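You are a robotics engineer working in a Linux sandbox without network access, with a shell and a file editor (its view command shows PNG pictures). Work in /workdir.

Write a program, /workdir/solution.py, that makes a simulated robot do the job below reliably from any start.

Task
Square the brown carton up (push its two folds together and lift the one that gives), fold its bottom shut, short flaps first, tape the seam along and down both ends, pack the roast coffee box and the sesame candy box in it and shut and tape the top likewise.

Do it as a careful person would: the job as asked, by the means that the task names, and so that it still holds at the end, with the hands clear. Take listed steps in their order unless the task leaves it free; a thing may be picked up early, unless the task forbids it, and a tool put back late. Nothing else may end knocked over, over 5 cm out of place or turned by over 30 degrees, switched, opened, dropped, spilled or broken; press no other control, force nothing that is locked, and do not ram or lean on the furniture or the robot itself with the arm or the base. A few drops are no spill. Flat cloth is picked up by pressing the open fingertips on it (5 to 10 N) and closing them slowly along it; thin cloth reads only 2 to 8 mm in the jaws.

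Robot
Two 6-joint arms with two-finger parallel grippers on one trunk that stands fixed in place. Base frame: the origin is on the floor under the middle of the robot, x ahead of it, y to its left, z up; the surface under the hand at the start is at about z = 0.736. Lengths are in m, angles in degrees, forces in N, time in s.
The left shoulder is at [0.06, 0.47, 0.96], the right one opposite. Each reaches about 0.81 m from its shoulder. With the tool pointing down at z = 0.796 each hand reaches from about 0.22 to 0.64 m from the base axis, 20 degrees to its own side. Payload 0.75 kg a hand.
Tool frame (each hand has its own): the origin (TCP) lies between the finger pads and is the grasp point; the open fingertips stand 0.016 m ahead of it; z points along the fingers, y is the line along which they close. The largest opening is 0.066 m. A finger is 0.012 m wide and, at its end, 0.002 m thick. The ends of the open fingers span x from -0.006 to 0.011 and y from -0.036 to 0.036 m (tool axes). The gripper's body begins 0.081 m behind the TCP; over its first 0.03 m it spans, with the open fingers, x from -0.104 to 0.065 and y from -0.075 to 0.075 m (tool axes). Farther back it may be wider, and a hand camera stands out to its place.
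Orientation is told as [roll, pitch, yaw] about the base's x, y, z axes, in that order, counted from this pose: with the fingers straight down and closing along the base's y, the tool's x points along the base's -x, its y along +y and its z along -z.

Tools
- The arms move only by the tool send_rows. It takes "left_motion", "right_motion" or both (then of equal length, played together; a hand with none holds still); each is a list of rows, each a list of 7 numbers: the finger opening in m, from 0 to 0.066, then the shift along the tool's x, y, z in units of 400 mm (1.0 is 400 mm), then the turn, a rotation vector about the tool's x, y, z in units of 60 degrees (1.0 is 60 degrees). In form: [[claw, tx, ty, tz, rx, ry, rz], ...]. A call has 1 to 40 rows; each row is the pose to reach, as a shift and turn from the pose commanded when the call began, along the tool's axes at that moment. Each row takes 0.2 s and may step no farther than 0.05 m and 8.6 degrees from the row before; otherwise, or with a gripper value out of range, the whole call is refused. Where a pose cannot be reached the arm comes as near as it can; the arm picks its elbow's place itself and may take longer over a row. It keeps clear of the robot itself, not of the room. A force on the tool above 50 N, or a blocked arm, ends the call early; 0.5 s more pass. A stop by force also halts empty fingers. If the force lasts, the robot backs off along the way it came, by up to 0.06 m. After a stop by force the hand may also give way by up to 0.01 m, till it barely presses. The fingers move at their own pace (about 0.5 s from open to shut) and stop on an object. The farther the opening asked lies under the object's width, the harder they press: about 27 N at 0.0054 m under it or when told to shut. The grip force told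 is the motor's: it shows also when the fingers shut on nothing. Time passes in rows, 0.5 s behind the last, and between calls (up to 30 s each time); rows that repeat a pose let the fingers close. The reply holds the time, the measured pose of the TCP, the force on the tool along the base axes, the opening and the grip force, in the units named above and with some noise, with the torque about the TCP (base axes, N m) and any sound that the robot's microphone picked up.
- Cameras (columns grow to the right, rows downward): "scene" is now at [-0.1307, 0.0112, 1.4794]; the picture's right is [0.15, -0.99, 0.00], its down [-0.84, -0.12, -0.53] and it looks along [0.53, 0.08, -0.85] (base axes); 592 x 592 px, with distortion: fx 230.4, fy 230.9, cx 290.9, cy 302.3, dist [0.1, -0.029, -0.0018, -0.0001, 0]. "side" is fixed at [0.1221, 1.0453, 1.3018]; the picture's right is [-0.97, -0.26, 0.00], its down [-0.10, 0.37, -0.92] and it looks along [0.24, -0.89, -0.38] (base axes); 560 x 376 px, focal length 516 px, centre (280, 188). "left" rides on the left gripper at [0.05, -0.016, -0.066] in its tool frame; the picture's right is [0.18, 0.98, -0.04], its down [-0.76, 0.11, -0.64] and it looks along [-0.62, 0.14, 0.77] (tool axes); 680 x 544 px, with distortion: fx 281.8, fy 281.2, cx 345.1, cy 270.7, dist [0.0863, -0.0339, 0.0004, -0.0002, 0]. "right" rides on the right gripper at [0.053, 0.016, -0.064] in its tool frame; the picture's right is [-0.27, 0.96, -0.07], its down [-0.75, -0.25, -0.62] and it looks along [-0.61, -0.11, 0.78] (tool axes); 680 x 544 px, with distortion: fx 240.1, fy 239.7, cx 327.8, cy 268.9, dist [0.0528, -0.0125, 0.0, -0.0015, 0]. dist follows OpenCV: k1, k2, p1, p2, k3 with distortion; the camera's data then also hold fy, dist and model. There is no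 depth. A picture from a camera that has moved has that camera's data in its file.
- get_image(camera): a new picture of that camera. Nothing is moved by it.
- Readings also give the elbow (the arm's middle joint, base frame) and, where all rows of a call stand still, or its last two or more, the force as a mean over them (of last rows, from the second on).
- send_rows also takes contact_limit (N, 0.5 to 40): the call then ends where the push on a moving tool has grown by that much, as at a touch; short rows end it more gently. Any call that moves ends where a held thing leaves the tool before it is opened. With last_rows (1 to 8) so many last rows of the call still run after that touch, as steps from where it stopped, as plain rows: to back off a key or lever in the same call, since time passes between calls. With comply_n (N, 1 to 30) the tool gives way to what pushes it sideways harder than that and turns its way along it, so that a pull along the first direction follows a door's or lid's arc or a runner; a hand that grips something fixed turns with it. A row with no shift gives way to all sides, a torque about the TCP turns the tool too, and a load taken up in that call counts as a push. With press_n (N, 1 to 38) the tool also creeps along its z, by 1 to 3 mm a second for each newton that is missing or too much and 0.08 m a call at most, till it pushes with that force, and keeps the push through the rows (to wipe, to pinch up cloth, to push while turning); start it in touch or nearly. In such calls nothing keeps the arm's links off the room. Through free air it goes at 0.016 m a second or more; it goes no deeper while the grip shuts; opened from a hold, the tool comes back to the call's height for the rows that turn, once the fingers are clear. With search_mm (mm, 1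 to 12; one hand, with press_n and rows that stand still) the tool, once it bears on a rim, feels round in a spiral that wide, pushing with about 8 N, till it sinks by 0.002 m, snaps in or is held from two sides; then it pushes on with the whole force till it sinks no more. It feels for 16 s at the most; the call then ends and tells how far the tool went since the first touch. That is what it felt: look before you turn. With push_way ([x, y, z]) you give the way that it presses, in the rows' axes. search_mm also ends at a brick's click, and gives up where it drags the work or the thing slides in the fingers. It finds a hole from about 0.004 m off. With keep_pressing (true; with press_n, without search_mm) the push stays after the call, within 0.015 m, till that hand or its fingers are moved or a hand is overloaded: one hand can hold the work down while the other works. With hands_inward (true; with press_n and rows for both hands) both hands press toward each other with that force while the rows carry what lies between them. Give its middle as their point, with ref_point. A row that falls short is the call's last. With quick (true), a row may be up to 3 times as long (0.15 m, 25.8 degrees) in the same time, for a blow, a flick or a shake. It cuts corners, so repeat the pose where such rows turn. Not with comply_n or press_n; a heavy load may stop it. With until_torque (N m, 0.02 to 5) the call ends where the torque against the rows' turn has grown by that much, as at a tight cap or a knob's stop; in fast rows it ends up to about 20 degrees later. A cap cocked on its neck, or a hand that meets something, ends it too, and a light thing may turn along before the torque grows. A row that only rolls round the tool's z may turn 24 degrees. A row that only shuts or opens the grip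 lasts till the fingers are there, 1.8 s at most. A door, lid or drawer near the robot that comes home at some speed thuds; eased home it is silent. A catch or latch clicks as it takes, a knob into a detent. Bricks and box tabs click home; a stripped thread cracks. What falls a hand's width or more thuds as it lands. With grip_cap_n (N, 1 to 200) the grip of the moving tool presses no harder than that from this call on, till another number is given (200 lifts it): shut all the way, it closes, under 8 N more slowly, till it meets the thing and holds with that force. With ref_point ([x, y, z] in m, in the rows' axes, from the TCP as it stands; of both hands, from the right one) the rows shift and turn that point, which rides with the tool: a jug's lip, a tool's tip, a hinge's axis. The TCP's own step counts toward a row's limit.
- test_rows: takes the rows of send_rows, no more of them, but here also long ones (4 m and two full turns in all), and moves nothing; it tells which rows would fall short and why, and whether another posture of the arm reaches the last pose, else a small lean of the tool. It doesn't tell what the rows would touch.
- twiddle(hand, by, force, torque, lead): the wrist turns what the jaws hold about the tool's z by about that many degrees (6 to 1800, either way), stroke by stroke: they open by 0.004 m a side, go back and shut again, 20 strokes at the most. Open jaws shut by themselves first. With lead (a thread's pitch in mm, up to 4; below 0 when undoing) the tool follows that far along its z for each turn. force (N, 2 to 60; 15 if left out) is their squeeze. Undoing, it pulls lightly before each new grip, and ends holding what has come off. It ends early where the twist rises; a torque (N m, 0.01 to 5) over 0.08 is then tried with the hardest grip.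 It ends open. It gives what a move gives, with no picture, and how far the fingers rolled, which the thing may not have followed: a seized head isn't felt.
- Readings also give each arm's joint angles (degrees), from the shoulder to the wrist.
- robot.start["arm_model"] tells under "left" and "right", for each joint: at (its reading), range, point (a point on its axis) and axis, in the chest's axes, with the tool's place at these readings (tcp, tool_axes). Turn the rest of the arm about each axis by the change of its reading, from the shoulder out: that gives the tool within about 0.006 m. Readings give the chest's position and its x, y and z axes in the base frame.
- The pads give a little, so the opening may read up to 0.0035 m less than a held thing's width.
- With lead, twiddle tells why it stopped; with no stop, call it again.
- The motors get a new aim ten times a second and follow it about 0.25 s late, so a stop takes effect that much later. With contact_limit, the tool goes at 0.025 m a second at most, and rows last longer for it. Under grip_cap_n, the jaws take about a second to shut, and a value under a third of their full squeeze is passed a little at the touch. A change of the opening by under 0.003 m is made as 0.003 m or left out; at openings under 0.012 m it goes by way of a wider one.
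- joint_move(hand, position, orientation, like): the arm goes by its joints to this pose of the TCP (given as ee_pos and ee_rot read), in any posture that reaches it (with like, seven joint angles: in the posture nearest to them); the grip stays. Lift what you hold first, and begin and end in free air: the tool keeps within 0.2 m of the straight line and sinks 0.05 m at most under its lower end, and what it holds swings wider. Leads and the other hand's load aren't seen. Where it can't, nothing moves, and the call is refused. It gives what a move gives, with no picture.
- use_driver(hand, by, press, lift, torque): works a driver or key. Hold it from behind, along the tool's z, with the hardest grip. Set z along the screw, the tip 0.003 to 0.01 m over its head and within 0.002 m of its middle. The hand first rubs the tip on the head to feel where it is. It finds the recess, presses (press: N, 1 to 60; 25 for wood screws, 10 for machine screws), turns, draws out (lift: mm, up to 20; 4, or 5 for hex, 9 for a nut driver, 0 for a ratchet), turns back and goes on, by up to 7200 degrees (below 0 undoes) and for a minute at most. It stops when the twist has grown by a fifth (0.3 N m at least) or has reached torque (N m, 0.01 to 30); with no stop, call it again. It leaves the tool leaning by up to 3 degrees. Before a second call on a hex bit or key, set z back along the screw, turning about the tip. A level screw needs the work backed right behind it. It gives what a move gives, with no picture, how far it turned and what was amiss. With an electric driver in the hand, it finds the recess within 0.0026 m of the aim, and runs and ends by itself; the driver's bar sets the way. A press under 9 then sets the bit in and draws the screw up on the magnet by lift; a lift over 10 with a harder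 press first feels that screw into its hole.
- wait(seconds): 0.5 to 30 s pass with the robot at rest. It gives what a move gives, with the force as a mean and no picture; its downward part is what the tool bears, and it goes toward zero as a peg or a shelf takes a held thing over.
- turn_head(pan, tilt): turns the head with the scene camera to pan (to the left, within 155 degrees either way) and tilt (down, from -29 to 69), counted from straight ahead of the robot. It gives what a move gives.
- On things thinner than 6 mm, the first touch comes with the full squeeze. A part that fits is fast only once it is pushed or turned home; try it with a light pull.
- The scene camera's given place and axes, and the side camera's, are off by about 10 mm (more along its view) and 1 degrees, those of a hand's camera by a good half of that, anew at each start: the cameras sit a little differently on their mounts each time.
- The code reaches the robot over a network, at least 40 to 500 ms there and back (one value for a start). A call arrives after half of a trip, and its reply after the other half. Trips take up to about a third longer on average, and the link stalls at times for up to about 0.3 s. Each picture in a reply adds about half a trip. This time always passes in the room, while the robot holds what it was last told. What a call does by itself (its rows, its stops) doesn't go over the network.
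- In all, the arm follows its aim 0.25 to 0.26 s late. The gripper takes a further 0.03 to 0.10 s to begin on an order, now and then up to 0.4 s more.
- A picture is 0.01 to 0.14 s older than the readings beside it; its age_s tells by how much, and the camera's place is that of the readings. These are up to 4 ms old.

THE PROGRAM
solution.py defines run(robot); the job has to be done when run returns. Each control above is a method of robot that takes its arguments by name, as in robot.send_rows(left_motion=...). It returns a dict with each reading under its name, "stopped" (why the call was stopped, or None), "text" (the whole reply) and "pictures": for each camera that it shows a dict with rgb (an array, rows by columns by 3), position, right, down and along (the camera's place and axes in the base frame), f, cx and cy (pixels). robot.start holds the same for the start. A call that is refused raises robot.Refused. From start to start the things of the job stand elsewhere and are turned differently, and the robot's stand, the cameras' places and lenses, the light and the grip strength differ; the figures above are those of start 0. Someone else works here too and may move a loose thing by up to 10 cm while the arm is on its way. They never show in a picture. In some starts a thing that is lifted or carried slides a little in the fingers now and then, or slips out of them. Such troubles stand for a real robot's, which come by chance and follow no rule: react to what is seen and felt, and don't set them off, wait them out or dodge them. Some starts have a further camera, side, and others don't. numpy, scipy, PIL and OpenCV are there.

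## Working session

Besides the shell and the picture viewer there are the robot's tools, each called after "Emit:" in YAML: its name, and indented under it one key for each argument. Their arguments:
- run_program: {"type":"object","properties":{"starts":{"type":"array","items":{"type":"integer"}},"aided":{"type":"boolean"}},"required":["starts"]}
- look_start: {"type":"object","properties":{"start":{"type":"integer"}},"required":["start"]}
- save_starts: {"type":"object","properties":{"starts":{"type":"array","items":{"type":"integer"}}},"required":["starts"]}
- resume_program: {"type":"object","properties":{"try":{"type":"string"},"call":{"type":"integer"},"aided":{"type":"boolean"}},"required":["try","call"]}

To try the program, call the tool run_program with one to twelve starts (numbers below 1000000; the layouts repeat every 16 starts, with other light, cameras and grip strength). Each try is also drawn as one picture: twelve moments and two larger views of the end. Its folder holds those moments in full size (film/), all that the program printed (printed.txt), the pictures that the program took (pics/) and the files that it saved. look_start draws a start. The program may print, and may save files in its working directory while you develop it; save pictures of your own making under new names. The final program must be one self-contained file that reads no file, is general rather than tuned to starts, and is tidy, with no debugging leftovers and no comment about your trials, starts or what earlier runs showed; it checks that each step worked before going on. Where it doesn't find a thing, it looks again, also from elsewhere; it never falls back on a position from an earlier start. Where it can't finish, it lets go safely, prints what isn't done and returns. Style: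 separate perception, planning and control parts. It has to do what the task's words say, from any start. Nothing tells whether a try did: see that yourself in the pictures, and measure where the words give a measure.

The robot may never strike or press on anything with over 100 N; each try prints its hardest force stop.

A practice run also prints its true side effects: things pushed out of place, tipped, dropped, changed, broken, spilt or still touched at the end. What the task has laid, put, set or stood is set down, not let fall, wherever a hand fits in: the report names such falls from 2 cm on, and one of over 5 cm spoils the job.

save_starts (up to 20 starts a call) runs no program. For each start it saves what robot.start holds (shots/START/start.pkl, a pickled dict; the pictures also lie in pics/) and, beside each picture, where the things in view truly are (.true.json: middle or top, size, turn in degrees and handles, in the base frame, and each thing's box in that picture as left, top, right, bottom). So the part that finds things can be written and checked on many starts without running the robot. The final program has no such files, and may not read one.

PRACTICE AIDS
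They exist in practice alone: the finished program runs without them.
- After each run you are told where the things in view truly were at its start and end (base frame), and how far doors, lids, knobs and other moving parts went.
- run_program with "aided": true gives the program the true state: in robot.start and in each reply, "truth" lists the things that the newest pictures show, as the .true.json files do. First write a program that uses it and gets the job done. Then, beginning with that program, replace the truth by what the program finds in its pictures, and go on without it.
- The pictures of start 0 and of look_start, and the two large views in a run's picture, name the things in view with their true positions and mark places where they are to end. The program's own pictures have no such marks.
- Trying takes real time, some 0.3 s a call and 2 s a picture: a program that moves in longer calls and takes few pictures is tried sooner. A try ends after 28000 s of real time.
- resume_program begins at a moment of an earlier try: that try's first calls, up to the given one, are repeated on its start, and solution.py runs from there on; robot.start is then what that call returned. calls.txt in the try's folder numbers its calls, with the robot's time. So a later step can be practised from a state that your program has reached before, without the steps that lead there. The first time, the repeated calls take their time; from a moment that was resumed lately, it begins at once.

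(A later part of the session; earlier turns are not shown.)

Emit:
resume_program:
  try: "094_start67"
  call: 150
  aided: true

```text
start 67: the program ran to its end; ended at 342 s after 61 calls; force stops 0; side effects: none; picture: runs/099_start67/film.png
truly, at the start (base frame, m): brown carton middle [0.497, 0.006, 0.736], turned -99.0 degrees; roast coffee box middle [0.394, 0.18, 0.766], turned 160.0 degrees; brown carton inside top [0.453, 0.013, 0.813], turned -99.0 degrees; sesame candy box middle [0.571, 0.158, 0.755], turned 174.0 degrees; brown carton back bottom flap middle [0.386, -0.128, 0.745], turned to 0.0 degrees (shut 90.0, open 0.0); brown carton back wall middle [0.473, -0.142, 0.745], turned to 178.0 degrees (shut 90.0, open 0.0); brown carton front bottom flap middle [0.41, 0.02, 0.736], turned to 0.0 degrees (shut 90.0, open 0.0); brown carton left bottom flap middle [0.419, 0.054, 0.742], turned to 0.0 degrees (shut 90.0, open 0.0); brown carton left wall middle [0.503, 0.041, 0.742], turned to 2.0 degrees (shut 90.0, open 0.0); brown carton back top flap middle [0.561, -0.156, 0.745], turned to 0.0 degrees (shut 90.0, open 0.0); brown carton front top flap middle [0.585, -0.008, 0.736], turned to 0.0 degrees (shut 90.0, open 0.0); brown carton left top flap middle [0.587, 0.027, 0.742], turned to 0.0 degrees (shut 90.0, open 0.0)
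truly, at the end (base frame, m): brown carton middle [0.354, -0.095, 0.861], turned -25.0 degrees; roast coffee box middle [0.499, 0.532, 0.766], turned -171.0 degrees; brown carton inside top [0.387, -0.025, 0.905], turned -25.0 degrees; sesame candy box middle [0.375, 0.4, 0.755], turned 168.0 degrees; brown carton left bottom flap middle [0.286, 0.022, 0.946], turned to -0.4 degrees (shut 90.0, open 0.0); brown carton right bottom flap middle [0.488, -0.073, 0.946], turned to 0.4 degrees (shut 90.0, open 0.0); brown carton back bottom flap middle [0.421, 0.044, 0.95], turned to -1.3 degrees (shut 90.0, open 0.0); brown carton front bottom flap middle [0.354, -0.095, 0.95], turned to -0.4 degrees (shut 90.0, open 0.0); brown carton left wall middle [0.286, 0.022, 0.861], turned to 89.3 degrees (shut 90.0, open 0.0); brown carton right wall middle [0.489, -0.073, 0.861], turned to 89.3 degrees (shut 90.0, open 0.0); brown carton back wall middle [0.421, 0.044, 0.861], turned to 90.7 degrees (shut 90.0, open 0.0); brown carton left top flap middle [0.286, 0.022, 0.776], turned to 0.0 degrees (shut 90.0, open 0.0); brown carton right top flap middle [0.489, -0.073, 0.776], turned to -0.0 degrees (shut 90.0, open 0.0); brown carton back top flap middle [0.421, 0.043, 0.772], turned to 0.6 degrees (shut 90.0, open 0.0); brown carton front top flap middle [0.354, -0.094, 0.772], turned to 1.2 degrees (shut 90.0, open 0.0); red tape gun middle [0.549, -0.414, 0.763], turned -26.0 degrees
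truly, parts that move: brown carton back bottom flap turns from 90 (shut) to 0 (open) degrees: 0 at the start, -3.7 to 0 on the way, -1.3 at the end; brown carton back wall turns from 90 (shut) to 0 (open) degrees: 178 at the start, 45 to 178 on the way, 90.7 at the end; brown carton front bottom flap turns from 90 (shut) to 0 (open) degrees: 0 at the start, -0.4 to 0.2 on the way, -0.4 at the end; brown carton left bottom flap turns from 90 (shut) to 0 (open) degrees: 0 at the start, -4.4 to 1.9 on the way, -0.4 at the end; brown carton left wall turns from 90 (shut) to 0 (open) degrees: 2 at the start, 2 to 135 on the way, 89.3 at the end; brown carton back top flap turns from 90 (shut) to 0 (open) degrees: 0 at the start, 0 to 0.6 on the way, 0.6 at the end; brown carton front top flap turns from 90 (shut) to 0 (open) degrees: 0 at the start, 0 to 1.4 on the way, 1.2 at the end; brown carton left top flap turns from 90 (shut) to 0 (open) degrees: 0 at the start, 0 to 0 on the way, 0 at the end
resumed dq [np.float64(0.0), np.float64(0.0)]
DROPPED 159
159 Trying again, because dropped for a test
168 see_carton [stand_up:379] [ 0.406 -0.021  0.856] h-48.2 tilt0 c56 [ 0  1 -1  4] err [ 4 -2  0] |  sup [0.96, 0.03, 0.46, 0.25] 1.7s
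175 see_carton [take_flaps:423<square_up:441] [ 0.403 -0.02   0.856] h-47.7 tilt0 c56 [0 1 0 1] err [ 1 -2  0][ 2 -1  0][ 2 -1  0][ 2 -1  0] | bbf=0 btf=0 bw=124 fbf=0 ftf=1 lbf=-1 ltf=0 lw=56 rbf=-0 rtf=-0 rw=56 sup [0.9] 0.6s
DROPPED 180
180 Trying again, because dropped for a test
194 see_carton [take_flaps:423<square_up:441] [ 0.329 -0.063  0.856] h-39.1 tilt0 c77 [ 0  1 -1 -1] err [ 2 -3  0][ 2 -3  0][ 2 -2  0][ 1 -3  0] | bbf=-1 btf=0 bw=103 fbf=0 ftf=1 lbf=0 ltf=0 lw=77 rbf=-1 rtf=-0 rw=77 sup [0.19, 0.13, 0.75] 2.8s
200 see_carton [take_flaps:423<square_up:441] [ 0.328 -0.061  0.856] h-38.9 tilt0 c77 [ 2 -1 -1 -2] err [ 1 -2  0][ 1 -1  0][ 0 -2  0][ 1 -1  0] | bbf=-1 btf=0 bw=103 fbf=0 ftf=1 lbf=0 ltf=0 lw=77 rbf=-1 rtf=-0 rw=77 sup [0.85] 0.6s
210 see_carton [square_up:448] [ 0.396 -0.022  0.856] h-24.4 tilt0 c88 [-1  3 -1  0] err [ 2 -2  0][ 2 -3  0][ 2 -1  0][ 3 -3  0] | bbf=-1 btf=1 bw=91 fbf=-0 ftf=1 lbf=-0 ltf=0 lw=89 rbf=0 rtf=-0 rw=89 sup [0.96] 0.2s
reached square 211 341.8
```

```bash
cd /workdir && ls && wc -l src/*.py && diff -r src src_094 | wc -l
```

```text
__pycache__
dev
pics
runs
shots
solution.py
src
src_074
src_080
src_082
src_085
src_094
start0
view
   231 src/a_geometry.py
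   152 src/b_shapes.py
   439 src/c_vision.py
    51 src/d_calibration.py
   197 src/e_planning.py
   270 src/f_poses.py
   288 src/g_control.py
   904 src/h_job.py
  2532 total
177
```

```bash
cd /workdir && diff -ru src_094 src --exclude=__pycache__
```

```text
diff -ru '--exclude=__pycache__' src_094/c_vision.py src/c_vision.py
--- src_094/c_vision.py	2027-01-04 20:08:38.851329264 +0000
+++ src/c_vision.py	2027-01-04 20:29:13.769012866 +0000
@@ -281,8 +281,8 @@
     return placed(best.values) if best.good else None
 
 
-def find_carton(views, guess, spread, bench=None):
-    """The opened carton near a guess, or None; with the bench's height given, it rests on it."""
+def fit_carton(views, guess, spread, bench):
+    """How well the views bear out an opened carton that is sought close to a guess at first, then farther off; and that carton."""
     def carton(change):
         return guess.changed(change) if bench is None else guess.changed(change).resting(bench)
 
@@ -296,11 +296,17 @@
         results.append(fit(views, shape, settle(views[:1], shape, start, spread), spread))
     if max(result.support for result in results) < 0.65:
         votes, steps = views[0].votes(views[0].warm), np.linspace(-0.12, 0.12, 9)
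-        start = max((np.r_[x, y, 0, 0, 0, turn, np.zeros(5)] for x, y, turn in product(steps, steps, range(-40, 41, 20))),
+        start = max((np.r_[x, y, 0, 0, 0, turn, np.zeros(5)] for x, y, turn in product(steps, steps, range(-60, 61, 20))),
                     key=lambda change: views[0].cover(votes, shape(change)))
         results.append(fit(views, shape, settle(views[:1], shape, start, spread), spread))
     best = max(results, key=lambda result: result.support)
-    return carton(best.values) if best.good else None
+    return best.support * best.good, carton(best.values)
+
+
+def find_carton(views, guesses, spread, bench=None):
+    """The opened carton near one of the guesses, or None; with the bench's height given, it rests on it."""
+    support, carton = max((fit_carton(views, guess, spread, bench) for guess in guesses), key=lambda pair: pair[0])
+    return carton if support else None
 
 
 def find_gun(views, bench, last=None):
@@ -391,14 +397,18 @@
     return found
 
 
-def box_share(view, carton, name):
-    """The share of the carton's inside that is yellower, for the candy, or redder, for the coffee, than the card."""
-    inside = view.silhouette([apply(carton.middle, cuboid((-0.1, -0.06, -0.02), (0.1, 0.06, 0)))]) > view.hidden
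-    if inside.sum() < 100:
-        return 0.0
-    excess = (cv2.GaussianBlur(view.rgb, (0, 0), 0.8) @ np.array([1, -2, 1]))[inside]
+def find_packed(view, carton, name):
+    """How far along the carton its inside is yellower, for the candy, or redder, for the coffee, than card; or None."""
+    along, across = np.mgrid[-0.105:0.105:0.002, -0.06:0.06:0.002]
+    height = np.full(along.shape, 2 * CARD - HALF_SHUT + BOX_SIZES[name][2])
+    pixels = view.project(apply(carton.middle, np.dstack([along, across, height])))
+    shown = sample(view.hidden, pixels, outside=1.0) < 0.5
+    if shown.sum() < 500:
+        return None
+    excess = sample(cv2.GaussianBlur(view.rgb, (0, 0), 0.8) @ np.array([1, -2, 1]), pixels)[shown]
     excess -= np.median(excess)
-    return np.mean(excess < -0.14 if "candy" in name else excess > 0.1)
+    coloured = excess < -0.13 if "candy" in name else excess > 0.15
+    return np.mean(np.percentile(along[shown][coloured], (20, 80))) if coloured.mean() > 0.012 else None
 
 
 def disc(radius):
diff -ru '--exclude=__pycache__' src_094/h_job.py src/h_job.py
--- src_094/h_job.py	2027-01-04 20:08:38.851557455 +0000
+++ src/h_job.py	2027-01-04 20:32:54.253628309 +0000
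@@ -9,6 +9,7 @@
 TRIES = 4
 
 LYING_SPREAD = (0.02, 0.02, 0, 0, 0, 5, 6, 0, 0, 0, 0)
+SUNKEN_SPREAD = (0.03, 0.03, 0, 0, 0, 8, 15, 0, 0, 0, 0)
 HANGING_SPREAD = (0.02, 0.02, 0.01, 10, 10, 10, 10, 0, 0, 0, 0)
 STANDING_SPREAD = (0.025, 0.025, 0, 0, 0, 10, 8, 3, 3, 3, 3)
 OPEN_SPREAD = (0.025, 0.025, 0, 0, 0, 8, 1.5, 3, 3, 8, 6)
@@ -79,8 +80,8 @@
         self.carton = None
         return self.flat
 
-    def see_carton(self, guess, spread, *arms, resting=True):
-        carton = find_carton(self.views_of("carton", *arms), guess, spread, self.room.bench if resting else None)
+    def see_carton(self, guess, spread, *arms, resting=True, or_else=()):
+        carton = find_carton(self.views_of("carton", *arms), (guess, *or_else), spread, self.room.bench if resting else None)
         require(carton, "the carton does not look as it should")
         self.flat, self.carton = None, carton
         return carton
@@ -143,7 +144,7 @@
     def __init__(self, robot):
         super().__init__(robot)
         self.places = self.gun_home = self.gun_grip = self.held_box = None
-        self.gun_way_back, self.astray, self.filled = np.eye(4), list(BOX_SIZES), -np.inf
+        self.gun_way_back, self.astray, self.packed = np.eye(4), list(BOX_SIZES), {}
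 
     # Getting ready
 
@@ -271,15 +272,15 @@
                     for arm, (edges, stance) in plan.items()]
 
         def clamped():
-            return self.span() > norm(apply(self.left.aim - self.right.aim, TIP * Z)) - 0.009
+            return self.span() > norm(apply(self.left.aim - self.right.aim, TIP * Z)) - 0.016
 
         for arm, (edges, stance) in plan.items():
             tools = [at_edge(edge, *stance, 0.008) for edge in edges]
             self.travel(arm, raised(tools[0], 0.07), *tools, grip=0)
         if not close_to(self.see_flat(), start, 0.005, 2):
             return
-        for out, height in ((0.012, 0.025), (0.009, 0.008), (0.006, 0)):
-            rig.steer(*at(0, out, height), most=2)
+        for out, height in ((0.015, 0.025), (0.015, 0.01), (0.014, 0.003), (0.01, 0.002), (0.006, 0.001), (0.002, 0)):
+            rig.steer(*at(0, out, height), most=3)
         rig.move(*at(0, -0.002, 0), speed=0.02)
         if len(plan) == 1:
             rig.move(*at(-1, 0, 0.001), speed=0.02, contact_limit=30)
@@ -333,9 +334,19 @@
         rig.move(*at(0.02, 0.05))
         return False
 
+    def lift_fold(self, base, corner):
+        """Takes the right fold on from a corner's angle until the carton lies square; the right hand stays on it."""
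+        rig, left, right, along = self.rig, self.left, self.right, base[:3, 0]
+        upward = [at_right_fold(base, angle, lean=45) for angle in (50, 60, 70, 80, 88, 95) if angle > corner]
+        rig.move(left.to(push=along), right.to(*upward, push=-along), speed=0.06)
+        rig.move(right.to(push=-10 * Z - 2 * along))
+        rig.move(left.to(at_left_fold(base, 0.04, 0.006), at_left_fold(base, 0.08, 0.1, 55), push=0))
+        require(self.see_carton(Carton.lying(base, 93), LYING_SPREAD).corner > 75, "the carton sank back")
+
     def open_up(self):
-        """Opens the carton until it lies square on a long wall; the right hand stays on it."""
-        rig, left, right = self.rig, self.left, self.right
+        """Opens the carton until it lies square on a long wall."""
+        if self.carton:
+            return self.open_again()
         for offset in (0.002, 0.004, 0, 0.003, 0.001):
             self.lay_out()
             if self.squeeze_folds(offset):
@@ -343,18 +354,33 @@
         else:
             raise Failure("the carton did not give")
         base, along = self.flat, self.flat[:3, 0]
-        rig.move(left.to(at_left_fold(base, 0, 0.004), push=6 * along), right.to(at_right_fold(base, 40), push=-6 * along), speed=0.04)
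-        upward = [at_right_fold(base, corner, lean=45) for corner in (50, 60, 70, 80, 88, 95)]
-        rig.move(left.to(push=along), right.to(*upward, push=-along), speed=0.06)
-        rig.move(right.to(push=-10 * Z - 2 * along))
-        rig.move(left.to(at_left_fold(base, 0.04, 0.006), at_left_fold(base, 0.08, 0.1, 55), push=0))
-        require(self.see_carton(Carton.lying(base, 93), LYING_SPREAD).corner > 75, "the carton fell flat again")
+        self.rig.move(self.left.to(at_left_fold(base, 0, 0.004), push=6 * along),
+                      self.right.to(at_right_fold(base, 40), push=-6 * along), speed=0.04)
+        self.carton = Carton.lying(base, 40)
+        self.lift_fold(base, 40)
+
+    def open_again(self):
+        """Takes up the folds of a carton that was open and has sunk back part way."""
+        left, right = self.left, self.right
+        corner = self.see_carton(self.carton, SUNKEN_SPREAD).corner
+        base = self.carton.middle @ inverse(Carton.lying(np.eye(4), corner).middle)
+        under_fold = [backed(at_right_fold(base, corner, out, 45), -0.008) for out in (0.05, 0.015, 0.002)]
+        self.travel(left, at_left_fold(base, 0.02, 0.06), at_left_fold(base), grip=0)
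+        self.travel(right, *under_fold, at_right_fold(base, 95, lean=45), grip=0)
+        self.rig.steer(left.to(at_left_fold(base, 0.02, 0.02), at_left_fold(base, 0.012, 0.006), at_left_fold(base, 0.002, 0.004)),
+                       right.to(*under_fold), most=2)
+        self.lift_fold(base, corner)
 
     def stand_up(self):
         """Takes the lying carton by a short bottom flap and stands it on its top flaps."""
-        rig, left, right, carton = self.rig, self.left, self.right, self.carton
-        hold = pinching(carton, -1, 38, 0.018, 0.107)
+        rig, left, right = self.rig, self.left, self.right
         goal = Carton(raised(self.places.squaring, HALF_TUBE) @ turn_z(-10), 55)
+        if not right.push.any():
+            if self.see_carton(goal, STANDING_SPREAD, or_else=[Carton.lying(self.places.opening, 45)]).middle[2, 2] > 0.9:
+                return
+            self.open_again()
+        carton = self.carton
+        hold = pinching(carton, -1, 38, 0.018, 0.107)
         first, last = carton.end_wall(-1), goal.end_wall(-1)
 
         def tool(share, lift):
@@ -698,7 +724,10 @@
             self.lift_gun()
         self.bring_gun()
         self.lay_strip()
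-        self.attempt(self.restore_gun)
+        try:
+            self.attempt(self.restore_gun)
+        except Failure:
+            self.let_go(self.right)
         self.check_seal()
 
     def check_seal(self):
@@ -751,16 +780,18 @@
         self.see_carton(Carton(goal, lower=90), OPEN_SPREAD)
 
     def pack(self, name):
-        """Sets a box crosswise in the carton, beyond what is in it; far from the middle it leans, for the hand to fit in."""
+        """Sets a box crosswise in the carton, beside what is in it; far from the middle it leans, for the hand to fit in."""
         rig, left = self.rig, self.left
-        if name not in self.boxes and self.is_packed(name):
+        if name not in self.boxes and self.see_packed(name):
             return
         self.see_box(name)
         if not self.grasps(left, name, PACKING_GRIPS):
             self.set_aside(name)
         self.take_box(left, name, PACKING_GRIPS)
         box, grip = self.held_box
-        along = np.clip(self.filled + 0.08, -0.065, 0.065)
+        along = -0.065
+        for taken in self.packed.values():
+            along = np.copysign(np.clip(0.085 - abs(taken), 0.014, 0.065), -taken)
         entry = np.clip(along, 0, 0.025)
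         lean = 480 * (np.clip(along, -0.03, 0.03) - along)
 
@@ -769,24 +800,27 @@
             height += 2 * CARD - HALF_SHUT + box.size[1] / 2 * abs(sin(lean))
             return self.carton.middle @ shift(along, across, height) @ turn_y(lean) @ turn_z(90) @ grip
 
-        self.travel(left, tool(0.2), tool(0.05), tool(0, along, lean))
+        self.travel(left, tool(0.2), tool(0.085), tool(0, along, lean))
         self.see_carton(self.carton, OPEN_SPREAD)
+        way = [*map(tool, (0.18, 0.13, 0.085)), *(tool(height, along, lean) for height in (0.065, 0.035, 0.012, 0))]
         try:
-            rig.steer(left.to(*map(tool, (0.18, 0.13, 0.085, 0.05)), *(tool(height, along, lean) for height in (0.035, 0.012, 0))),
-                      most=2, speed=0.07)
+            rig.steer(left.to(*way), most=2, speed=0.07)
             require(abs(left.lag[2]) < 0.03, f"the {name} does not go in")
             self.release_box(left)
-            base = left.pose @ inverse(grip)
         finally:
-            rig.move(left.to(backed(left.aim, 0.035), tool(0.08), tool(0.19)), speed=0.08)
-        self.filled = (inverse(self.see_carton(self.carton, OPEN_SPREAD).middle) @ base)[0, 3]
-        require(self.is_packed(name), f"the {name} is not in the carton")
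-
-    def is_packed(self, name):
-        """Looks into the carton from the left hand."""
-        left, middle = self.left, self.carton.middle
-        self.travel(left, facing(left.model, apply(middle, (0.05, 0.04, 0.28)), middle[:3, 3], -middle[:3, 1]), grip=OPEN)
-        return box_share(self.sight.look(left)[1], self.carton, name) > 0.01
+            rig.move(left.to(backed(left.aim, 0.035), tool(0.085), tool(0.19)), speed=0.08)
+        require(self.see_packed(name), f"the {name} is not in the carton")
+
+    def see_packed(self, name):
+        """Looks for a box in the carton from the left hand, from more than one side because the boxes are glossy."""
+        left, middle = self.left, self.see_carton(self.carton, OPEN_SPREAD).middle
+        for eye in ((0.05, 0.04, 0.28), (0, 0.11, 0.28), (-0.05, 0.05, 0.28)):
+            self.travel(left, facing(left.model, apply(middle, eye), middle[:3, 3], -middle[:3, 1]), grip=OPEN)
+            along = find_packed(self.sight.look(left)[1], self.carton, name)
+            if along is not None:
+                self.packed[name] = along
+                return True
+        return False
 
     # Keeping order
 
```

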